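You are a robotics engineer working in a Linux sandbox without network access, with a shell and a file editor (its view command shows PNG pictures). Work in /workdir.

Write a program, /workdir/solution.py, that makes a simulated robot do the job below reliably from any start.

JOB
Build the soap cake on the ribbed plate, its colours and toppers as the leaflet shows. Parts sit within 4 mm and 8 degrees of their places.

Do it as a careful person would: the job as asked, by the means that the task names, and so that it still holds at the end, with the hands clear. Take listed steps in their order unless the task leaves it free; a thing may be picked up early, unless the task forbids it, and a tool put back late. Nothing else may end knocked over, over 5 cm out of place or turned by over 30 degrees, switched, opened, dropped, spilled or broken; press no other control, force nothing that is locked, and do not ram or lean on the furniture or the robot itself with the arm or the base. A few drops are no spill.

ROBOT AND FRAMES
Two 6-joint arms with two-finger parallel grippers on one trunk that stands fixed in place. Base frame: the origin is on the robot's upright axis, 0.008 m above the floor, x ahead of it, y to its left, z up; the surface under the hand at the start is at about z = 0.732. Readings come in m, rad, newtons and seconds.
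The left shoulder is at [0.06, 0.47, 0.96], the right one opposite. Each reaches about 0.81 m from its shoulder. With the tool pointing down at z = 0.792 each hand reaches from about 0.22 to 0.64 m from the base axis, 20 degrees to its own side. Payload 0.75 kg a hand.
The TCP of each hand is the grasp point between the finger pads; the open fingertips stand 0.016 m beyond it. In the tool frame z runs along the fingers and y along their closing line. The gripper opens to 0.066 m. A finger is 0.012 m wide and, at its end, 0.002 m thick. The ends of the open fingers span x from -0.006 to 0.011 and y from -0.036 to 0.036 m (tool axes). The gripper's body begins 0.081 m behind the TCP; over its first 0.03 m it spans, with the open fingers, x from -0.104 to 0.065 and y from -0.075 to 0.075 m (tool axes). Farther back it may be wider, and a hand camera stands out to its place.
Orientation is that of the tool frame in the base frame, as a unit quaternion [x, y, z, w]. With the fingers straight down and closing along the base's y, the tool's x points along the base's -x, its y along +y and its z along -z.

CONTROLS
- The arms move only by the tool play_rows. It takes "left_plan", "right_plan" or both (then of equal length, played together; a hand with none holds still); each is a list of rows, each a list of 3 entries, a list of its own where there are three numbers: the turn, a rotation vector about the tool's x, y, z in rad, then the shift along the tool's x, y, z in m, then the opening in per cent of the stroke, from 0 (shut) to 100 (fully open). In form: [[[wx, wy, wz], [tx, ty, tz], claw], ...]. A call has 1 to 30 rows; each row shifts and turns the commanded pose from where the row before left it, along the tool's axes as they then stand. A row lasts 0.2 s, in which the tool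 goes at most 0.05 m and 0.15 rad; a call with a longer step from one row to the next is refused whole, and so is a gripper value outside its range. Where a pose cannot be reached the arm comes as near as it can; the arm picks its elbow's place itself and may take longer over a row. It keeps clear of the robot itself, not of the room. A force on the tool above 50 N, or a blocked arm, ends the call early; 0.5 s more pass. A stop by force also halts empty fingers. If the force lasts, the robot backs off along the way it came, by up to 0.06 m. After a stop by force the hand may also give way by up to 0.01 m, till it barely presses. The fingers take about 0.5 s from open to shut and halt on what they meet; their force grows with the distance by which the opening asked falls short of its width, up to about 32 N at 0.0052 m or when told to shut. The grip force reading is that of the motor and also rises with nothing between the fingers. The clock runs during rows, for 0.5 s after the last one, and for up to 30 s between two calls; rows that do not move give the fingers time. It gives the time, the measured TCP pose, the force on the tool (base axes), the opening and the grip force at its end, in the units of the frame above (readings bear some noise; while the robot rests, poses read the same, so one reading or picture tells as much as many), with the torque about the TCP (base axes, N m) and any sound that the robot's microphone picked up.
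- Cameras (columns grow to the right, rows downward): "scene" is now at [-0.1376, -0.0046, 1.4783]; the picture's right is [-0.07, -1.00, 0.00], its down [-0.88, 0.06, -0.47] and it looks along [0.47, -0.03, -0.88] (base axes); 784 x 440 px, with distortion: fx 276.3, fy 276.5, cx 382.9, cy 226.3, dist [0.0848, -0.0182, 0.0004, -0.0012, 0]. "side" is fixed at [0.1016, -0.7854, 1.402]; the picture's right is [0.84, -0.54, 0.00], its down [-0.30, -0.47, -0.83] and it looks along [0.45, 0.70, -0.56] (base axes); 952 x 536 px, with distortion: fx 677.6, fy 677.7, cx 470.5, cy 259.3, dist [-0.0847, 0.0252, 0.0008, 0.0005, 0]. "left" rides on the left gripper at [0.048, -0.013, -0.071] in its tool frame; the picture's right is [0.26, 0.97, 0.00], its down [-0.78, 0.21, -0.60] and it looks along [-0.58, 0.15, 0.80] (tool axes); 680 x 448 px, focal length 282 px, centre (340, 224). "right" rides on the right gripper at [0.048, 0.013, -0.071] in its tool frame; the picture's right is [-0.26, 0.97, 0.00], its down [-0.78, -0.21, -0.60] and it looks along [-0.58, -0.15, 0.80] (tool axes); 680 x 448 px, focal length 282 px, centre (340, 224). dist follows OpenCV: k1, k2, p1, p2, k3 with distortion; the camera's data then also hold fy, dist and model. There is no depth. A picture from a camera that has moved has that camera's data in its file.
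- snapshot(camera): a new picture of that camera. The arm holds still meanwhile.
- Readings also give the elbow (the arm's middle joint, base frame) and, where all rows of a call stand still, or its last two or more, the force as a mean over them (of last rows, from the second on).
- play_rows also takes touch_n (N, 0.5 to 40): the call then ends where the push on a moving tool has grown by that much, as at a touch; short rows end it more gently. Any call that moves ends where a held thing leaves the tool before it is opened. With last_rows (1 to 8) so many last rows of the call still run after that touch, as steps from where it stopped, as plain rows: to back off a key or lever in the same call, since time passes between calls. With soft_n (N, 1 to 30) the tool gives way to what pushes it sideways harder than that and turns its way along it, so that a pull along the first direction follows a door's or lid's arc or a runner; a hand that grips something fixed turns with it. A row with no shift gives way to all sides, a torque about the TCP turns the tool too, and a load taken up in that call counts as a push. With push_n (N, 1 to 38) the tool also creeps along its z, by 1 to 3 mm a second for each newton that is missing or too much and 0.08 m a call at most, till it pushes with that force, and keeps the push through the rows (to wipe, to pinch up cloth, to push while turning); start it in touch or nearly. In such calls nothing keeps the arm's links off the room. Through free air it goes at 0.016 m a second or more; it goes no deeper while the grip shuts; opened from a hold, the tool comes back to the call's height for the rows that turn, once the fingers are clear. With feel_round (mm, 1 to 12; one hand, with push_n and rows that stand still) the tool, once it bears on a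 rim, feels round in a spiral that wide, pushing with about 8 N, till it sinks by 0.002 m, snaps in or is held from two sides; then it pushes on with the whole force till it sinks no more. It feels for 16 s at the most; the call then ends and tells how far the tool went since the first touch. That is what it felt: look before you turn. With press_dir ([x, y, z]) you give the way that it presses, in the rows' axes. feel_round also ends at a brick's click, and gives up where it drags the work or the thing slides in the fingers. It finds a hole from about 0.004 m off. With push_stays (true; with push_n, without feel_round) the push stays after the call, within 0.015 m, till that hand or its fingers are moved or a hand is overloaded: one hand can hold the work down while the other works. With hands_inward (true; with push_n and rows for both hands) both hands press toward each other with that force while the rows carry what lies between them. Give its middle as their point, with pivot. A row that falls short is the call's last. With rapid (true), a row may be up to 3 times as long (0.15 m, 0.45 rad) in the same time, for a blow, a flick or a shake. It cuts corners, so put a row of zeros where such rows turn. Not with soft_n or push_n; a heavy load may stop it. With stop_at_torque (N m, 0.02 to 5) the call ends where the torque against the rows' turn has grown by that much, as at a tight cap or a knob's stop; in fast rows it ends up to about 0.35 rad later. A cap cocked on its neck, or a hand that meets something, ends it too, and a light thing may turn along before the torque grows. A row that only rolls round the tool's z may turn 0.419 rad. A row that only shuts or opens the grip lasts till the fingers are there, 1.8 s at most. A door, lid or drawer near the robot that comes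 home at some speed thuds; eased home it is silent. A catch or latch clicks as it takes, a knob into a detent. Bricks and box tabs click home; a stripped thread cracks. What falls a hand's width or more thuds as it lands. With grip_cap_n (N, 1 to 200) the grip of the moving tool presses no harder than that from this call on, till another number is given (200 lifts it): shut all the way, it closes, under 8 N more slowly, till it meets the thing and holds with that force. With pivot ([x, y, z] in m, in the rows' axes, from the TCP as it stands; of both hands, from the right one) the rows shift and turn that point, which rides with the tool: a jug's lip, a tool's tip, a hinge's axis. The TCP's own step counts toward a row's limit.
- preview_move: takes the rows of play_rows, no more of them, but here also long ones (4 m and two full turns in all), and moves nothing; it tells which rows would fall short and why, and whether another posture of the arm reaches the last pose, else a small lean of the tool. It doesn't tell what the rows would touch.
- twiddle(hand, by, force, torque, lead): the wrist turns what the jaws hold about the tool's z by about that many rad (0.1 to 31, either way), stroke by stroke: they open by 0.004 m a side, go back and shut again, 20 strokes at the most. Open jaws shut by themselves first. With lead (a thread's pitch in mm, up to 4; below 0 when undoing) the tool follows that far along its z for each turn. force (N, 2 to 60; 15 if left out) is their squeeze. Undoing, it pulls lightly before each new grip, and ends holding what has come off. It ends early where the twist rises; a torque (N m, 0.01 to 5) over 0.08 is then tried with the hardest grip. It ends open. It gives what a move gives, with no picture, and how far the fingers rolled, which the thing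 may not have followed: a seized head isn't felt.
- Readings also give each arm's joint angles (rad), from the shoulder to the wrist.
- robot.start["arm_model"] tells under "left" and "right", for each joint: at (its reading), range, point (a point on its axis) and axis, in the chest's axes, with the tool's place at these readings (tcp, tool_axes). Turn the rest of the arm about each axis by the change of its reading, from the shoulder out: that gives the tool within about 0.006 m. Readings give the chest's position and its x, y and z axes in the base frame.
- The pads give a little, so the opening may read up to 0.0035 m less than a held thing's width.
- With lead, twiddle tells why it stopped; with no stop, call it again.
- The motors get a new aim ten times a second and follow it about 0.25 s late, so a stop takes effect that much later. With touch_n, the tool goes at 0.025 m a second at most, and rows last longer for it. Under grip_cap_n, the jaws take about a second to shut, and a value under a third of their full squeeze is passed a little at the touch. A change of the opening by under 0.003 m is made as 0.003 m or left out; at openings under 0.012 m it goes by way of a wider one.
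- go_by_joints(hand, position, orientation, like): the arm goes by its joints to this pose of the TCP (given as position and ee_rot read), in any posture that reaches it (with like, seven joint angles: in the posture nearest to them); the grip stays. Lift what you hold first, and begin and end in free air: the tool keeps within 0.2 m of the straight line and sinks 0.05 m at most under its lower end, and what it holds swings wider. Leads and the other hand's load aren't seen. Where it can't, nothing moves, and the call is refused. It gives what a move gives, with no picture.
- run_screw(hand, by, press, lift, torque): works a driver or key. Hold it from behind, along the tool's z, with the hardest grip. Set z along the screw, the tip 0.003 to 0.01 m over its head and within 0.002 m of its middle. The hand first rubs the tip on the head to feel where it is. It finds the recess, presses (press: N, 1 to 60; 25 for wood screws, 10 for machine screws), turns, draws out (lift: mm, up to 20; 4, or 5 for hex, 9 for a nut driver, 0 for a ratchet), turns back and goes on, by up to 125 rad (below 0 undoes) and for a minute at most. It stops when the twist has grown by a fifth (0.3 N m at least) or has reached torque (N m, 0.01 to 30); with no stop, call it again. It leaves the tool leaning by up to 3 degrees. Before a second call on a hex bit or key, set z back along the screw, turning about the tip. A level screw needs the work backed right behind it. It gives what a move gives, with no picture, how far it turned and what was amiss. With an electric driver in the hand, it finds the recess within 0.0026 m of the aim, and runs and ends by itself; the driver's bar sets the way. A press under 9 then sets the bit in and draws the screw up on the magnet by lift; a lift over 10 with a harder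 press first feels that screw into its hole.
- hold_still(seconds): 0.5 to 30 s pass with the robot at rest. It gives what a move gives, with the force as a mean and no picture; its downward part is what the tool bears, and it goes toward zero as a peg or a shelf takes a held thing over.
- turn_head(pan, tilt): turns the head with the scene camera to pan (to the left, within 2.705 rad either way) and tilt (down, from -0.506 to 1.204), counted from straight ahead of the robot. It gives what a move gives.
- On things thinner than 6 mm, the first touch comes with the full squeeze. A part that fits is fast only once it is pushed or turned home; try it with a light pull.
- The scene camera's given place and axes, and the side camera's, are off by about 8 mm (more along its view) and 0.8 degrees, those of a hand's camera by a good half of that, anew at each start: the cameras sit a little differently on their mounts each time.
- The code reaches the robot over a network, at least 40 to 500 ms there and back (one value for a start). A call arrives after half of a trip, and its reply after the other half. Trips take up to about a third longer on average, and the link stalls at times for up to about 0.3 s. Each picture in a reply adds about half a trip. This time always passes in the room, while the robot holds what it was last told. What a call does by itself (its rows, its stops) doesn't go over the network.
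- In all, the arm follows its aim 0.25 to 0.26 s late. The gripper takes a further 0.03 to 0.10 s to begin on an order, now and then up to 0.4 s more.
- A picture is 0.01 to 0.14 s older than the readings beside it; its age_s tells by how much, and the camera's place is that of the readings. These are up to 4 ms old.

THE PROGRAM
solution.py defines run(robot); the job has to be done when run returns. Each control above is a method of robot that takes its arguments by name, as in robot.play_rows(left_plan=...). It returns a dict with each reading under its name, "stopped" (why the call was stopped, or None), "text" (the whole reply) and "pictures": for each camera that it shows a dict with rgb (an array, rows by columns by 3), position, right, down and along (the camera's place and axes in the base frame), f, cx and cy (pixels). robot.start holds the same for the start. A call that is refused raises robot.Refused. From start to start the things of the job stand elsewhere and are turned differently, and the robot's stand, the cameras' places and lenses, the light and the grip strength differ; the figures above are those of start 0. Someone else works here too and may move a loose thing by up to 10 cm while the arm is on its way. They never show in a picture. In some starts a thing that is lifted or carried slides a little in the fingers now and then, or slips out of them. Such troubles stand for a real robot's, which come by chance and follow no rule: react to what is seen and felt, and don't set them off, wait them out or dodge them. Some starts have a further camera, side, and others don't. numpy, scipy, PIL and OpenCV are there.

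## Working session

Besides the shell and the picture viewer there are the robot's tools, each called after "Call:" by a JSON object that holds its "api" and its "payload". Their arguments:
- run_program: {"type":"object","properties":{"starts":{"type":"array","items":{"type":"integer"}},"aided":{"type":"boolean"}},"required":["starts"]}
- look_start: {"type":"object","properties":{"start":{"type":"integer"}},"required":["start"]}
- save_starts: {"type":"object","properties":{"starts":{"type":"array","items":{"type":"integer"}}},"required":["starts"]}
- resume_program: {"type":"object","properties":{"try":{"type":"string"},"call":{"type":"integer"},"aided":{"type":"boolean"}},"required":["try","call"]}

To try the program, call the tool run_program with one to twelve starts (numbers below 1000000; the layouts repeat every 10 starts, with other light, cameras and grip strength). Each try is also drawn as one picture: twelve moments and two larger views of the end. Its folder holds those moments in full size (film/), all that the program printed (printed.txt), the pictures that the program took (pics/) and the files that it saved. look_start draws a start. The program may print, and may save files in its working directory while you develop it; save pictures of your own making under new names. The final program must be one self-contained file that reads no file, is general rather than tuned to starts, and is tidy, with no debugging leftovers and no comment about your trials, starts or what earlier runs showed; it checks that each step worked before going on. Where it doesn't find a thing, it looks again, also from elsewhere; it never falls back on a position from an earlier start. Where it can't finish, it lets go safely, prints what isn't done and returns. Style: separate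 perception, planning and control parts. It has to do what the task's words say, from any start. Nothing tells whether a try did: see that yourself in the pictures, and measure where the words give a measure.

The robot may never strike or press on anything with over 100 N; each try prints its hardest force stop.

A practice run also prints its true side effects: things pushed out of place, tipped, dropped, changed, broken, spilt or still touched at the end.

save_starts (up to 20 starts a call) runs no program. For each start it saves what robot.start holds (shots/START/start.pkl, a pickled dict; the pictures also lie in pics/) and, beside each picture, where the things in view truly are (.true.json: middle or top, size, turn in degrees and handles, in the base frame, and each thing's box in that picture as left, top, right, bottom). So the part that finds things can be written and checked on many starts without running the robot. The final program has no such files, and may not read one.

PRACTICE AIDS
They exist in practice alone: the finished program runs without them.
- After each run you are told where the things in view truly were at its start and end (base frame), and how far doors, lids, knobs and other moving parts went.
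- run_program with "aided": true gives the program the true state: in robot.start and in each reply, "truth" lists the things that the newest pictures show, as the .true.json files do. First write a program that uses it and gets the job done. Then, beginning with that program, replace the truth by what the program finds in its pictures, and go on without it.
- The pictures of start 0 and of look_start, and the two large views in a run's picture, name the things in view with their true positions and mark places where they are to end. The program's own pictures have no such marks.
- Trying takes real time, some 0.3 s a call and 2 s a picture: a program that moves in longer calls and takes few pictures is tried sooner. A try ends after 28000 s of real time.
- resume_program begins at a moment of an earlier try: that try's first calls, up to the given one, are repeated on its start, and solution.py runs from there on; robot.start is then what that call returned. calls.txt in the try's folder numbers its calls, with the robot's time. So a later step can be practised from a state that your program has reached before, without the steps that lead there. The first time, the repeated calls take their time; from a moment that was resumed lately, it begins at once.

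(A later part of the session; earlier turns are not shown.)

Call:
{"api": "run_program", "payload": {"starts": [0], "aided": true}}

```text
start 0: the program ran to its end; ended at 59 s after 51 calls; force stops 0; side effects: none; picture: runs/004_start0/film.png
truly, at the start (base frame, m): ribbed cake plate middle [0.512, -0.065, 0.739], turned -89.0 degrees; pink soap wedge middle [0.456, -0.209, 0.753], turned -86.0 degrees; soap swirl middle [0.408, 0.179, 0.749], turned 99.0 degrees; purple soap wedge middle [0.27, 0.403, 0.753], turned -117.0 degrees; soap berry middle [0.686, 0.168, 0.748], turned -88.0 degrees; yellow soap wedge middle [0.546, -0.209, 0.753], turned -150.0 degrees; soap swirl middle [0.534, -0.344, 0.749], turned -144.0 degrees; green soap wedge middle [0.319, 0.072, 0.753], turned 161.0 degrees; soap berry middle [0.398, 0.384, 0.748], turned -90.0 degrees; pink soap wedge middle [0.217, 0.165, 0.753], turned -130.0 degrees; soap swirl middle [0.315, -0.096, 0.749], turned -64.0 degrees; purple soap wedge middle [0.41, -0.308, 0.753], turned -160.0 degrees; soap berry middle [0.592, -0.301, 0.748], turned 157.0 degrees; yellow soap wedge middle [0.498, 0.161, 0.753], turned -19.0 degrees; soap swirl middle [0.585, 0.368, 0.749], turned 155.0 degrees; green soap wedge middle [0.694, -0.404, 0.753], turned 139.0 degrees
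truly, at the end (base frame, m): ribbed cake plate middle [0.512, -0.065, 0.739], turned -89.0 degrees; pink soap wedge middle [0.456, -0.209, 0.753], turned -86.0 degrees; soap swirl middle [0.408, 0.179, 0.749], turned 99.0 degrees; purple soap wedge middle [0.27, 0.403, 0.753], turned -117.0 degrees; soap berry middle [0.686, 0.168, 0.748], turned -88.0 degrees; yellow soap wedge middle [0.546, -0.209, 0.753], turned -150.0 degrees; soap swirl middle [0.534, -0.344, 0.749], turned -144.0 degrees; green soap wedge middle [0.319, 0.072, 0.753], turned 161.0 degrees; soap berry middle [0.398, 0.384, 0.748], turned -90.0 degrees; pink soap wedge middle [0.217, 0.165, 0.753], turned -130.0 degrees; soap swirl middle [0.315, -0.096, 0.749], turned -64.0 degrees; purple soap wedge middle [0.41, -0.308, 0.753], turned -160.0 degrees; soap berry middle [0.592, -0.301, 0.748], turned 157.0 degrees; yellow soap wedge middle [0.498, 0.161, 0.753], turned -19.0 degrees; soap swirl middle [0.585, 0.368, 0.749], turned 155.0 degrees; green soap wedge middle [0.694, -0.404, 0.753], turned 139.0 degrees
.002, 1.492, 0.901]
left_elbow: [0.147, 0.3588, 1.2322]
right_position: [0.4098, -0.2311, 0.8877]
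right_ee_rot: [-0.002, 1.0, -0.004, -0.007]
right_force: [-2.0, -1.9, -0.4]
right_torque: [0.04, -0.07, -0.01]
right_grip_width: 0.066
right_grasp_force: 0.1
right_joint angles: [0.599, 0.349, 0.0, 1.684, 0.002, 1.124, 0.593]
right_elbow: [0.191, -0.381, 1.2221]
chest position: [-0.0, 0.0, 0.9602]
chest axes: [[1.0, 0.0, 0.0], [0.0, 1.0, 0.0], [0.0, 0.0, 1.0]]
head pan, tilt: [0.0, 0.901]
joints dt 0.59 clock 50.4 [0.3979, -0.2508, 0.8888] [-0.001, 1.0, -0.008, -0.012] [2.8, 2.7, -0.5] 0.066 [0.574, 0.295, 0.0, 1.766, 0.002, 1.11, 0.572] None []
clock: 50.4
left_position: [0.3298, 0.1262, 1.0041]
left_ee_rot: [0.002, 1.0, 0.005, -0.004]
left_force: [1.1, -1.4, 1.4]
left_torque: [0.04, 0.09, 0.02]
left_grip_width: 0.066
left_grasp_force: 0.1
left_joint angles: [0.906, 0.283, 0.0, 1.381, 0.002, 1.492, 0.901]
left_elbow: [0.147, 0.3588, 1.2322]
right_position: [0.3979, -0.2508, 0.8888]
right_ee_rot: [-0.001, 1.0, -0.008, -0.012]
right_force: [2.8, 2.7, -0.5]
right_torque: [-0.05, 0.05, 0.0]
right_grip_width: 0.066
right_grasp_force: 0.1
right_joint angles: [0.574, 0.295, 0.0, 1.766, 0.002, 1.11, 0.572]
right_elbow: [0.1811, -0.392, 1.2301]
chest position: [-0.0, 0.0, 0.9602]
chest axes: [[1.0, 0.0, 0.0], [0.0, 1.0, 0.0], [0.0, 0.0, 1.0]]
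head pan, tilt: [0.0, 0.901]
hold dt 0.79 clock 52.3 [0.3976, -0.251, 0.8885] [-0.001, 1.0, -0.008, -0.012] [3.5, 1.7, -0.1] 0.066 [0.574, 0.295, 0.0, 1.768, 0.002, 1.11, 0.572] None []
joints dt 0.81 clock 53.4 [0.3976, -0.251, 0.8885] [-0.001, 1.0, -0.008, -0.012] [3.9, 1.7, -0.2] 0.066 [0.574, 0.295, 0.0, 1.768, 0.002, 1.11, 0.572] None []
joints dt 0.52 clock 54.5 [0.3976, -0.2509, 0.8888] [-0.001, 1.0, -0.007, -0.012] [3.4, 1.8, -2.3] 0.066 [0.574, 0.293, 0.0, 1.768, 0.002, 1.11, 0.571] None []
joints dt 0.53 clock 55.6 [0.398, -0.2507, 0.8894] [-0.001, 1.0, -0.007, -0.012] [2.3, 1.7, -1.2] 0.066 [0.574, 0.291, 0.0, 1.768, 0.002, 1.11, 0.571] None []
joints dt 0.52 clock 56.7 [0.3975, -0.2511, 0.8902] [-0.001, 1.0, -0.007, -0.012] [2.7, 1.2, -1.5] 0.066 [0.574, 0.291, 0.0, 1.768, 0.002, 1.112, 0.571] None []
joints dt 0.54 clock 57.9 [0.3972, -0.2512, 0.8909] [-0.001, 1.0, -0.007, -0.012] [2.4, 1.0, -1.3] 0.066 [0.574, 0.288, 0.0, 1.768, 0.002, 1.114, 0.571] None []
joints dt 0.81 clock 59.1 [0.3965, -0.2515, 0.8923] [-0.001, 1.0, -0.008, -0.013] [1.3, 0.9, -1.6] 0.066 [0.574, 0.284, 0.0, 1.768, 0.002, 1.119, 0.571] None []
```

```bash
cd /workdir; grep -v -E '^(left_|right_|chest|head pan|clock:)' runs/004_start0/printed.txt | cut -c1-900; ls runs/004_start0 runs/004_start0/pics | head -40; head -5 runs/004_start0/calls.txt
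```

```text
['Refused', 'start']
zero dt 0.47 clock 0.9 [0.2741, -0.0907, 1.0619] [-0.002, 1.0, -0.007, -0.005] [0.1, -1.0, 0.1] 0.066 [1.056, 0.283, 0.0, 1.189, 0.002, 1.689, 1.052] None []
right joints allow a turn about the tool's z of: [1.92, -4.014]
zero dt 0.50 clock 2.1 [0.2741, -0.0907, 1.0619] [-0.002, 1.0, -0.007, -0.005] [-0.3, -0.8, 0.0] 0.066 [1.056, 0.283, 0.0, 1.189, 0.002, 1.689, 1.052] None []
zero dt 0.49 clock 3.2 [0.2741, -0.0907, 1.0619] [-0.002, 1.0, -0.007, -0.005] [0.4, 0.9, -1.0] 0.066 [1.056, 0.283, 0.0, 1.189, 0.002, 1.689, 1.052] None []
zero dt 0.48 clock 4.3 [0.2741, -0.0907, 1.0619] [-0.002, 1.0, -0.007, -0.005] [0.6, -0.2, -0.1] 0.066 [1.056, 0.283, 0.0, 1.189, 0.002, 1.689, 1.052] None []
move dt 1.10 clock 6.7 [0.4142, -0.2314, 0.8919] [0.0, 1.0, -0.002, -0.004] [0.6, 0.8, 1.1] 0.066 [0.592, 0.347, 0.0, 1.672, 0.002, 1.131, 0.59] None []
zero dt 0.79 clock 7.9 [0.4145, -0.2312, 0.8915] [-0.001, 1.0, -0.002, -0.002] [0.1, 0.1, 0.5] 0.066 [0.592, 0.349, 0.0, 1.672, 0.002, 1.127, 0.59] None []
zero dt 0.48 clock 9.1 [0.4145, -0.2312, 0.8915] [-0.001, 1.0, -0.002, -0.002] [-0.1, 0.6, 1.3] 0.066 [0.592, 0.349, 0.0, 1.672, 0.002, 1.127, 0.59] None []
zero dt 0.53 clock 10.3 [0.4145, -0.2312, 0.8915] [-0.001, 1.0, -0.002, -0.002] [0.6, 0.8, 0.9] 0.066 [0.592, 0.349, 0.0, 1.672, 0.002, 1.127, 0.59] None []
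[0, 0, -0.001] dt 0.48 clock 11.4 [0.4145, -0.2312, 0.8914] [-0.001, 1.0, -0.002, -0.002] [0.7, 0.1, 1.4] 0.066 [0.592, 0.349, 0.0, 1.672, 0.002, 1.127, 0.59] None []
[0, 0, -0.001] dt 0.48 clock 12.5 [0.4143, -0.2314, 0.8914] [-0.001, 1.0, -0.002, -0.003] [-0.2, 1.2, -0.6] 0.066 [0.592, 0.349, 0.0, 1.672, 0.002, 1.129, 0.59] None []
[0, 0, -0.001] dt 0.75 clock 13.6 [0.4141, -0.2315, 0.8915] [-0.001, 1.0, -0.002, -0.003] [0.1, 0.3, 0.2] 0.066 [0.592, 0.349, 0.0, 1.672, 0.002, 1.131, 0.59] None []
[0, 0, -0.001] dt 0.49 clock 14.7 [0.4137, -0.2317, 0.8915] [-0.001, 1.0, -0.003, -0.004] [0.9, -0.6, -0.3] 0.066 [0.592, 0.349, 0.0, 1.672, 0.002, 1.133, 0.59] None []
[0, 0, -0.001] dt 0.48 clock 15.8 [0.4125, -0.2326, 0.8915] [0.0, 1.0, -0.004, -0.008] [-0.4, -0.5, -0.8] 0.066 [0.592, 0.349, 0.0, 1.672, 0.002, 1.14, 0.59] None []
[0, 0, -0.001] dt 0.50 clock 17.0 [0.4125, -0.2326, 0.8915] [0.0, 1.0, -0.004, -0.008] [-0.6, 0.1, -0.8] 0.066 [0.592, 0.349, 0.0, 1.672, 0.002, 1.14, 0.59] None []
[0, 0, -0.001] dt 0.48 clock 18.1 [0.412, -0.233, 0.8915] [0.0, 1.0, -0.005, -0.009] [-0.4, -1.4, -0.4] 0.066 [0.592, 0.349, 0.0, 1.672, 0.002, 1.143, 0.59] None []
[0, 0, -0.001] dt 0.76 clock 19.3 [0.4114, -0.2338, 0.8915] [0.0, 1.0, -0.007, -0.011] [-1.0, -0.1, -1.4] 0.066 [0.592, 0.349, 0.0, 1.672, 0.002, 1.148, 0.59] None []
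[0, 0, 0.001] dt 0.51 clock 20.5 [0.4114, -0.2338, 0.8915] [0.0, 1.0, -0.007, -0.011] [0.7, 0.3, -1.3] 0.066 [0.592, 0.349, 0.0, 1.672, 0.002, 1.148, 0.59] None []
[0, 0, 0.001] dt 0.47 clock 21.6 [0.4116, -0.2337, 0.8915] [0.0, 1.0, -0.007, -0.011] [0.8, 0.1, -1.1] 0.066 [0.592, 0.349, 0.0, 1.672, 0.002, 1.147, 0.59] None []
[0, 0, 0.001] dt 0.50 clock 22.7 [0.4119, -0.2334, 0.8915] [0.0, 1.0, -0.006, -0.01] [-0.6, -0.4, 0.6] 0.066 [0.592, 0.349, 0.0, 1.672, 0.002, 1.145, 0.59] None []
[0, 0, 0.001] dt 0.52 clock 23.8 [0.4121, -0.2331, 0.8915] [0.0, 1.0, -0.005, -0.009] [-0.9, 0.4, 0.5] 0.066 [0.592, 0.349, 0.0, 1.672, 0.002, 1.143, 0.59] None []
[0, 0, 0.001] dt 0.71 clock 24.9 [0.4123, -0.2319, 0.8916] [-0.001, 1.0, -0.005, -0.008] [-0.6, -0.4, 1.8] 0.066 [0.593, 0.349, 0.0, 1.672, 0.002, 1.14, 0.59] None []
[0, 0, 0.001] dt 0.50 clock 26.1 [0.4128, -0.2316, 0.8916] [-0.001, 1.0, -0.004, -0.006] [0.9, 0.6, 1.2] 0.066 [0.593, 0.349, 0.0, 1.672, 0.002, 1.136, 0.59] None []
[0, 0, 0.001] dt 0.46 clock 27.2 [0.4132, -0.2316, 0.8914] [-0.001, 1.0, -0.003, -0.005] [0.3, 0.1, 0.8] 0.066 [0.593, 0.349, 0.0, 1.672, 0.002, 1.134, 0.59] None []
[0, 0, 0.001] dt 0.52 clock 28.3 [0.4137, -0.2312, 0.8914] [-0.002, 1.0, -0.002, -0.003] [-0.2, -0.2, -0.2] 0.066 [0.593, 0.349, 0.0, 1.672, 0.002, 1.131, 0.59] None []
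[0.001, 0, 0] dt 0.48 clock 29.5 [0.4137, -0.231, 0.8916] [-0.002, 1.0, -0.002, -0.003] [0.8, 0.2, 1.8] 0.066 [0.593, 0.349, 0.0, 1.672, 0.002, 1.131, 0.59] None []
[0.001, 0, 0] dt 0.71 clock 30.6 [0.4136, -0.2309, 0.8915] [-0.002, 1.0, -0.002, -0.003] [0.2, -0.2, 0.5] 0.066 [0.593, 0.349, 0.0, 1.672, 0.002, 1.131, 0.59] None []
[0.001, 0, 0] dt 0.49 clock 31.7 [0.4123, -0.2305, 0.8907] [-0.002, 1.0, -0.003, -0.004] [-0.3, -0.4, 1.1] 0.066 [0.597, 0.349, 0.0, 1.676, 0.002, 1.129, 0.592] None []
[0.001, 0, 0] dt 0.53 clock 32.9 [0.4099, -0.2308, 0.8884] [-0.002, 1.0, -0.004, -0.007] [1.5, 1.4, 0.3] 0.066 [0.599, 0.349, 0.0, 1.682, 0.002, 1.126, 0.593] None []
[0.001, 0, 0] dt 0.54 clock 34.0 [0.4085, -0.2317, 0.8868] [-0.002, 1.0, -0.005, -0.008] [1.3, 1.5, -0.2] 0.066 [0.599, 0.349, 0.0, 1.689, 0.002, 1.124, 0.593] None []
[0.001, 0, 0] dt 0.54 clock 35.2 [0.4075, -0.2318, 0.8858] [-0.002, 1.0, -0.006, -0.01] [2.9, 1.7, -0.7] 0.066 [0.6, 0.349, 0.0, 1.693, 0.002, 1.122, 0.595] None []
[0.001, 0, 0] dt 0.78 clock 36.4 [0.4064, -0.2323, 0.8844] [-0.002, 1.0, -0.007, -0.01] [3.1, 2.3, 0.5] 0.066 [0.6, 0.349, 0.0, 1.698, 0.002, 1.121, 0.595] None []
[0.001, 0, 0] dt 0.50 clock 37.5 [0.4064, -0.2323, 0.8844] [-0.002, 1.0, -0.007, -0.01] [2.3, 1.6, -1.0] 0.066 [0.6, 0.349, 0.0, 1.698, 0.002, 1.121, 0.595] None []
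[-0.001, 0, 0] dt 0.54 clock 38.7 [0.4064, -0.2323, 0.8844] [-0.002, 1.0, -0.007, -0.01] [2.3, 2.0, 0.2] 0.066 [0.6, 0.349, 0.0, 1.698, 0.002, 1.121, 0.595] None []
[-0.001, 0, 0] dt 0.51 clock 39.8 [0.4064, -0.2323, 0.8844] [-0.002, 1.0, -0.007, -0.01] [2.7, 1.5, -0.7] 0.066 [0.6, 0.349, 0.0, 1.698, 0.002, 1.121, 0.595] None []
[-0.001, 0, 0] dt 0.51 clock 40.9 [0.4064, -0.2324, 0.8844] [-0.002, 1.0, -0.007, -0.01] [0.1, 0.3, -1.1] 0.066 [0.6, 0.349, 0.0, 1.698, 0.002, 1.121, 0.595] None []
[-0.001, 0, 0] dt 0.78 clock 42.1 [0.4064, -0.2324, 0.8844] [-0.002, 1.0, -0.007, -0.01] [-0.7, -0.2, -0.8] 0.066 [0.6, 0.349, 0.0, 1.698, 0.002, 1.121, 0.595] None []
[-0.001, 0, 0] dt 0.50 clock 43.2 [0.407, -0.2321, 0.885] [-0.002, 1.0, -0.006, -0.01] [-1.2, -1.5, -1.9] 0.066 [0.6, 0.349, 0.0, 1.696, 0.002, 1.121, 0.595] None []
[-0.001, 0, 0] dt 0.48 clock 44.3 [0.4081, -0.2313, 0.8861] [-0.002, 1.0, -0.005, -0.009] [-2.3, -1.5, -0.4] 0.066 [0.6, 0.349, 0.0, 1.691, 0.002, 1.122, 0.595] None []
[-0.001, 0, 0] dt 0.58 clock 45.5 [0.4084, -0.2316, 0.8861] [-0.002, 1.0, -0.005, -0.009] [-2.4, -1.4, -0.8] 0.066 [0.599, 0.349, 0.0, 1.691, 0.002, 1.122, 0.593] None []
[-0.001, 0, 0] dt 0.51 clock 46.6 [0.4098, -0.2311, 0.8876] [-0.002, 1.0, -0.004, -0.007] [-1.6, -0.7, -0.3] 0.066 [0.599, 0.349, 0.0, 1.686, 0.002, 1.124, 0.593] None []
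snap dt 0.84 clock None None None None None None None ['right']
taken
{'stopped': None, 'text': 'right hand would fall short: row 2, 3, 4 (row 2: the arm is stretched; short by 0.014 m and 0.0 rad; no clear posture reaches the last pose from here)', 'right hand would fall short': 'row 2, 3, 4 (row 2: the arm is stretched; short by 0.014 m and 0.0 rad; no clear posture reaches the last pose from here)', 'truth': [{'name': 'ribbed cake plate', 'centre': [0.512, -0.065, 0.739], 'size': [0.187, 0.187, 0.014], 'yaw': -89.0, 'tilt': 0, 'foot_top_z': [0.732, 0.746]}, {'name': 'pink soap wedge', 'centre': [0.456, -0.209, 0.753], 'size': [0.05, 0.054, 0.043], 'yaw': -86.0, 'tilt': 0, 'foot_top_z': [0.732, 0.775]}, {'name': 'soap swirl', 'centre': [0.408, 0.179, 0.749], 'size': [0.023, 0.023, 0.035], 'yaw': 99.0, 'tilt': 0, 'foot_top_z': [0.732, 0.767]}, {'name': 'purple soap wedge', 'centre': [0.27, 0.403, 0.753], 'size': [0.05, 0.054, 0.043], 'yaw': -117.0, 'tilt'
head dt 0.64 clock 49.1 [0.4098, -0.2311, 0.8877] [-0.002, 1.0, -0.004, -0.007] [-2.0, -1.9, -0.4] 0.066 [0.599, 0.349, 0.0, 1.684, 0.002, 1.124, 0.593] None []
joints dt 0.59 clock 50.4 [0.3979, -0.2508, 0.8888] [-0.001, 1.0, -0.008, -0.012] [2.8, 2.7, -0.5] 0.066 [0.574, 0.295, 0.0, 1.766, 0.002, 1.11, 0.572] None []
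hold dt 0.79 clock 52.3 [0.3976, -0.251, 0.8885] [-0.001, 1.0, -0.008, -0.012] [3.5, 1.7, -0.1] 0.066 [0.574, 0.295, 0.0, 1.768, 0.002, 1.11, 0.572] None []
joints dt 0.81 clock 53.4 [0.3976, -0.251, 0.8885] [-0.001, 1.0, -0.008, -0.012] [3.9, 1.7, -0.2] 0.066 [0.574, 0.295, 0.0, 1.768, 0.002, 1.11, 0.572] None []
joints dt 0.52 clock 54.5 [0.3976, -0.2509, 0.8888] [-0.001, 1.0, -0.007, -0.012] [3.4, 1.8, -2.3] 0.066 [0.574, 0.293, 0.0, 1.768, 0.002, 1.11, 0.571] None []
joints dt 0.53 clock 55.6 [0.398, -0.2507, 0.8894] [-0.001, 1.0, -0.007, -0.012] [2.3, 1.7, -1.2] 0.066 [0.574, 0.291, 0.0, 1.768, 0.002, 1.11, 0.571] None []
joints dt 0.52 clock 56.7 [0.3975, -0.2511, 0.8902] [-0.001, 1.0, -0.007, -0.012] [2.7, 1.2, -1.5] 0.066 [0.574, 0.291, 0.0, 1.768, 0.002, 1.112, 0.571] None []
joints dt 0.54 clock 57.9 [0.3972, -0.2512, 0.8909] [-0.001, 1.0, -0.007, -0.012] [2.4, 1.0, -1.3] 0.066 [0.574, 0.288, 0.0, 1.768, 0.002, 1.114, 0.571] None []
joints dt 0.81 clock 59.1 [0.3965, -0.2515, 0.8923] [-0.001, 1.0, -0.008, -0.013] [1.3, 0.9, -1.6] 0.066 [0.574, 0.284, 0.0, 1.768, 0.002, 1.119, 0.571] None []
runs/004_start0:
calls.txt
film
film.png
pics
printed.txt
solution.py

runs/004_start0/pics:
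000_left.json
000_left.png
000_right.json
000_right.png
000_scene.json
000_scene.png
000_side.json
000_side.png
049_right.json
049_right.png
1 0.9 s play_rows
2 2.1 s play_rows
3 3.2 s play_rows
4 4.3 s play_rows
5 6.7 s play_rows
```

```bash
cd /workdir; mkdir -p src exp; cat > exp/base.py <<'EOF'
import numpy as np, time, pickle
from scipy.spatial.transform import Rotation as Rot
def rx(a):
    c,s=np.cos(a),np.sin(a); return np.array([[1,0,0],[0,c,-s],[0,s,c]])
def ry(a):
    c,s=np.cos(a),np.sin(a); return np.array([[c,0,s],[0,1,0],[-s,0,c]])
def rz(a):
    c,s=np.cos(a),np.sin(a); return np.array([[c,-s,0],[s,c,0],[0,0,1]])
DOWN=np.diag([-1.,1,-1])
FL=ry(np.pi/2)
UP=np.array([0.0597,0,0.3]); FORE=0.3; HAND=0.1998
def tool(psi,alpha,roll=0): return rz(psi)@ry(-alpha)@DOWN@rz(roll)
class Kin:
    def __init__(s,side):
        s.sh=np.array([0.06,0.47 if side=='left' else -0.47,0.96]); s.sg=np.array([-1,1,1,-1,1,-1.]) if side=='left' else np.ones(6)
    def fk(s,q):
        q=q*s.sg
        R=rz(q[0])@ry(q[1]); p=s.sh+R@UP
        R=R@ry(q[2]-np.pi/2); p=p+R[:,0]*FORE
        R=R@rx(q[3])@ry(q[4])@rx(q[5]); p=p+R[:,0]*HAND
        return p,R@FL
    def ik(s,p,R):
        w=p-R[:,2]*HAND-s.sh
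        q0=np.arctan2(w[1],w[0]); r=np.hypot(w[0],w[1]); D=np.linalg.norm(w); U=np.linalg.norm(UP)
        if D>U+FORE-0.002: raise ValueError('reach %s'%D)
        a=np.arccos((U*U+D*D-FORE**2)/(2*U*D)); b=np.arccos((FORE**2+D*D-U*U)/(2*FORE*D))
        t=np.arctan2(r,w[2]); q1=t-a-np.arctan2(UP[0],UP[2]); q2=t+b-q1
        M=(rz(q0)@ry(q1+q2-np.pi/2)).T@R@FL.T
        q4=np.arccos(np.clip(M[0,0],-1,1)); q3=np.arctan2(M[1,0],-M[2,0]); q5=np.arctan2(M[0,1],M[0,2])
        return np.array([q0,q1,q2,q3,q4,q5])*s.sg
LOG=[]
class Arm:
    def __init__(s,robot,side):
        s.r=robot; s.side=side; s.k=Kin(side); s.claw=100
        s.c=np.array(robot.start[side+'_joint angles'])[[0,1,3,4,5,6]]
        s.joints(s.c)
    def note(s,r,tag):
        s.q=np.array(r[s.side+'_joint angles'])[[0,1,3,4,5,6]]; s.p=np.array(r[s.side+'_position']); s.last=r
        if r['stopped']: print('STOP',r['stopped'])
        LOG.append(dict(tag=tag,side=s.side,c=s.c.copy(),q=s.q,p=s.p,quat=r[s.side+'_ee_rot'],f=r[s.side+'_force'],t=r[s.side+'_torque'],w=r[s.side+'_grip_width'],clock=r['clock'],chest=r['chest position']))
    def joints(s,c):
        p,R=s.k.fk(c); s.c=c.copy()
        s.note(s.r.go_by_joints(hand=s.side,position=p.tolist(),orientation=Rot.from_matrix(R).as_quat().tolist(),like=np.insert(c,2,0).tolist()),'joints')
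    def play(s,cs,tag='',**kw):
        for i in range(0,len(cs),30):
            rows=[]; p,R=s.k.fk(s.c)
            for c in cs[i:i+30]:
                p2,R2=s.k.fk(c); rows.append([Rot.from_matrix(R.T@R2).as_rotvec().tolist(),(R.T@(p2-p)).tolist(),s.claw]); p,R=p2,R2; s.c=c.copy()
            s.note(s.r.play_rows(**{s.side+'_plan':rows},**kw),tag)
    def to(s,c,tag='',n=None):
        if n is None: n=max(1,int(np.ceil(np.abs(c-s.c)@np.array([1.3,1.3,1,1,1,1])/0.1)))
        s.play([s.c+(c-s.c)*(i+1)/n for i in range(n)],tag)
    def line(s,p,R,tag='',**kw):
        p=np.array(p,float); p0,R0=s.k.fk(s.c); w=Rot.from_matrix(R0.T@R).as_rotvec()
        n=max(1,int(np.ceil(max(np.linalg.norm(p-p0)/0.03,np.linalg.norm(w)/0.12))))
        s.play([s.k.ik(p0+(p-p0)*(i+1)/n,R0@Rot.from_rotvec(w*(i+1)/n).as_matrix()) for i in range(n)],tag,**kw)
    def grip(s,v,**kw):
        s.claw=v; s.play([s.c],'grip',**kw)
    def snap(s,tag=''):
        r=s.r.snapshot(camera=s.side); LOG.append(dict(tag='pic '+tag,side=s.side,pic=r['pictures'][s.side],q=s.q,p=s.p,w=s.last[s.side+'_grip_width'],truth=r.get('truth')))
def dump(): pickle.dump(LOG,open('log.pkl','wb'))
EOF
cat > exp/e1.py <<'EOF'
def run(robot):
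    R=Arm(robot,'right'); L=Arm(robot,'left'); d=np.radians
    L.to(L.k.ik(np.array([0.25,0.62,1.0]),tool(0,0)))
    R.to(R.k.ik(np.array([0.25,-0.62,1.0]),tool(0,0)))
    robot.turn_head(pan=0,tilt=0.85); robot.snapshot(camera='scene')
    R.to(R.k.ik(np.array([0.3,-0.45,0.87]),tool(0,0)))
    for v in (100,70,35,0,100):
        R.grip(v); R.grip(v); R.snap('finger')
    R.line([0.3,-0.45,0.95],tool(0,0))
    R.line([0.6,-0.16,0.90],tool(d(15),d(30))); R.snap('leaf')
    R.line([0.6,-0.08,0.95],tool(d(15),d(40))); R.snap('leaf')
    R.line([0.55,-0.08,0.92],tool(d(15),d(35))); R.snap('leaf')
    for p,psi,al in (([0.512,-0.065,0.85],40,20),([0.512,-0.065,0.80],40,30),([0.47,-0.09,0.81],40,0),([0.43,-0.12,0.87],40,-10),([0.50,-0.07,0.81],90,20),([0.50,-0.07,0.81],0,20)):
        R.line(p,tool(d(psi),d(al))); R.snap('plate')
    R.line([0.5,-0.07,0.9],tool(0,d(10)))
    for p,psi,al in (([0.41,-0.308,0.86],0,-20),([0.41,-0.308,0.82],0,0),([0.39,-0.308,0.82],10,30),([0.534,-0.344,0.85],10,30),([0.534,-0.344,0.80],10,30),([0.592,-0.301,0.81],10,40),([0.62,-0.26,0.84],20,30),([0.5,-0.2,0.9],20,10),([0.315,-0.096,0.85],50,30),([0.305,-0.108,0.785],50,40),([0.315,-0.096,0.80],50,0),([0.4,-0.25,0.92],30,20)):
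        R.line(p,tool(d(psi),d(al))); R.snap('part')
    R.line([0.5,-0.2,0.90],tool(d(30),d(20)))
    c0=R.c.copy()
    step=np.array([0.002,0.004,0.004,0.006,0.004,0.006])
    for sg,n in ((1,12),(-1,20),(1,20)):
        for i in range(n): R.to(R.c+sg*step,'stair')
    rng=np.random.default_rng(0)
    for i in range(40):
        R.to(c0+rng.uniform(-1,1,6)*step*12,'rand',n=int(rng.integers(4,7)))
    dump()
EOF
cat exp/base.py exp/e1.py > solution.py
python3 -c "
exec(open('exp/base.py').read())
for s in range(10):
  d=pickle.load(open(f'shots/{s}/start.pkl','rb'))
  for side in ('left','right'):
    m=d['arm_model'][side]; k=Kin(side); q=np.array(m['at'])[[0,1,3,4,5,6]]; p,R=k.fk(q)
    if s<4: print(np.round((p-d[side+'_position'])*1000,1), np.round((p-np.array(m['tcp'])-[0,0,.96])*1000,1),np.abs(R.T-m['tool_axes']).max().round(4), np.abs(k.ik(p,R)-q).max().round(6), (R.T@(d['pictures'][side]['position']-d[side+'_position'])).round(4), [(R.T@d['pictures'][side][a]).round(4) for a in ('right','along')])
"
```

```text
[-0.1 -0.   0. ] [ 0.  -0.1 -0.1] 0.0009 0.0 [ 0.0486 -0.0116 -0.0719] [array([0.2573, 0.9664, 0.    ]), array([-0.5773,  0.1537,  0.802 ])]
[ 0.   0.2 -0. ] [ 0.   0.1 -0. ] 0.0008 0.0 [ 0.049   0.013  -0.0717] [array([-2.566e-01,  9.665e-01, -2.000e-04]), array([-0.5775, -0.1531,  0.8019])]
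[-0.  -0.3  0. ] [ 0.1 -0.1 -0.1] 0.0009 0.0 [ 0.0487 -0.0119 -0.0717] [array([2.554e-01, 9.668e-01, 8.000e-04]), array([-0.5774,  0.1518,  0.8022])]
[ 0.1  0.2 -0.1] [ 0.   0.1 -0.1] 0.0007 0.0 [ 0.0489  0.0127 -0.0718] [array([-2.584e-01,  9.661e-01,  6.000e-04]), array([-0.5766, -0.1548,  0.8023])]
[ 0.1 -0.2  0.1] [ 0.1 -0.1 -0. ] 0.0007 0.0 [ 0.0492 -0.0119 -0.0713] [array([ 2.568e-01,  9.665e-01, -5.000e-04]), array([-0.5767,  0.1536,  0.8023])]
[ 0.1  0.2 -0.1] [-0.   0.1 -0.1] 0.0009 0.0 [ 0.0489  0.0129 -0.0718] [array([-2.564e-01,  9.666e-01, -4.000e-04]), array([-0.5771, -0.1528,  0.8022])]
[-0.1 -0.1 -0.3] [-0.1 -0.1 -0.1] 0.0009 0.0 [ 0.0485 -0.0115 -0.0713] [array([0.2575, 0.9664, 0.0011]), array([-0.5766,  0.1527,  0.8025])]
[ 0.  -0.1  0. ] [0.  0.1 0. ] 0.0008 0.0 [ 0.049   0.0126 -0.072 ] [array([-2.561e-01,  9.666e-01,  9.000e-04]), array([-0.5772, -0.1536,  0.8021])]
```

Call:
{"api": "run_program", "payload": {"starts": [0], "aided": true}}

```text
start 0: the program ran to its end; ended at 253 s after 162 calls; force stops 0; side effects: none; picture: runs/005_start0/film.png
truly, at the start (base frame, m): ribbed cake plate middle [0.512, -0.065, 0.739], turned -89.0 degrees; pink soap wedge middle [0.456, -0.209, 0.753], turned -86.0 degrees; soap swirl middle [0.408, 0.179, 0.749], turned 99.0 degrees; purple soap wedge middle [0.27, 0.403, 0.753], turned -117.0 degrees; soap berry middle [0.686, 0.168, 0.748], turned -88.0 degrees; yellow soap wedge middle [0.546, -0.209, 0.753], turned -150.0 degrees; soap swirl middle [0.534, -0.344, 0.749], turned -144.0 degrees; green soap wedge middle [0.319, 0.072, 0.753], turned 161.0 degrees; soap berry middle [0.398, 0.384, 0.748], turned -90.0 degrees; pink soap wedge middle [0.217, 0.165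, 0.753], turned -130.0 degrees; soap swirl middle [0.315, -0.096, 0.749], turned -64.0 degrees; purple soap wedge middle [0.41, -0.308, 0.753], turned -160.0 degrees; soap berry middle [0.592, -0.301, 0.748], turned 157.0 degrees; yellow soap wedge middle [0.498, 0.161, 0.753], turned -19.0 degrees; soap swirl middle [0.585, 0.368, 0.749], turned 155.0 degrees; green soap wedge middle [0.694, -0.404, 0.753], turned 139.0 degrees
truly, at the end (base frame, m): ribbed cake plate middle [0.512, -0.065, 0.739], turned -89.0 degrees; pink soap wedge middle [0.456, -0.209, 0.753], turned -86.0 degrees; soap swirl middle [0.408, 0.179, 0.749], turned 99.0 degrees; purple soap wedge middle [0.27, 0.403, 0.753], turned -117.0 degrees; soap berry middle [0.686, 0.168, 0.748], turned -88.0 degrees; yellow soap wedge middle [0.546, -0.209, 0.753], turned -150.0 degrees; soap swirl middle [0.534, -0.344, 0.749], turned -144.0 degrees; green soap wedge middle [0.319, 0.072, 0.753], turned 161.0 degrees; soap berry middle [0.398, 0.384, 0.748], turned -90.0 degrees; pink soap wedge middle [0.217, 0.165, 0.753], turned -130.0 degrees; soap swirl middle [0.315, -0.096, 0.749], turned -64.0 degrees; purple soap wedge middle [0.41, -0.308, 0.753], turned -160.0 degrees; soap berry middle [0.592, -0.301, 0.748], turned 157.0 degrees; yellow soap wedge middle [0.498, 0.161, 0.753], turned -19.0 degrees; soap swirl middle [0.585, 0.368, 0.749], turned 155.0 degrees; green soap wedge middle [0.694, -0.404, 0.753], turned 139.0 degrees
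```

```bash
cd /workdir; ls runs/005_start0 runs/005_start0/pics | grep -v json | tr '\n' ' '; python3 -c "import matplotlib; print(matplotlib.__version__)"; cat > exp/mont.py <<'EOF'
import sys,cv2,numpy as np
def mont(ims,out,cols=3,scale=1.0):
    ims=[cv2.resize(i,None,fx=scale,fy=scale,interpolation=cv2.INTER_CUBIC if scale>1 else cv2.INTER_AREA) for i in ims]
    h=max(i.shape[0] for i in ims); w=max(i.shape[1] for i in ims)
    rows=(len(ims)+cols-1)//cols; M=np.zeros((rows*h,cols*w,3),np.uint8)
    for k,i in enumerate(ims): M[k//cols*h:k//cols*h+i.shape[0],k%cols*w:k%cols*w+i.shape[1]]=i
    cv2.imwrite(out,M)
if __name__=='__main__':
    ims=[]
    for f in sys.argv[4:]:
        im=cv2.imread(f)
        if f.endswith(('left.png','right.png')): im=im[::-1,::-1].copy()
        cv2.putText(im,f.split('/')[-1],(5,im.shape[0]-8),0,0.6,(0,255,255),2); ims.append(im)
    mont(ims,sys.argv[1],int(sys.argv[2]),float(sys.argv[3]))
EOF
P=($(ls runs/005_start0/pics/*right.png)); python3 exp/mont.py view/a.png 3 1 ${P[@]:1:9};  python3 exp/mont.py view/b.png 3 1 ${P[@]:14:12}
```

```text
runs/005_start0: calls.txt film film.png log.pkl pics printed.txt solution.py  runs/005_start0/pics: 000_left.png 000_right.png 000_scene.png 000_side.png 013_scene.png 018_right.png 022_right.png 025_right.png 029_right.png 032_right.png 036_right.png 039_right.png 041_right.png 043_right.png 046_right.png 048_right.png 051_right.png 053_right.png 056_right.png 059_right.png 062_right.png 064_right.png 067_right.png 069_right.png 071_right.png 074_right.png 076_right.png 079_right.png 081_right.png 083_right.png 086_right.png Traceback (most recent call last):
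  File "<string>", line 1, in <module>
    import matplotlib; print(matplotlib.__version__)
    ^^^^^^^^^^^^^^^^^
ModuleNotFoundError: No module named 'matplotlib'
```

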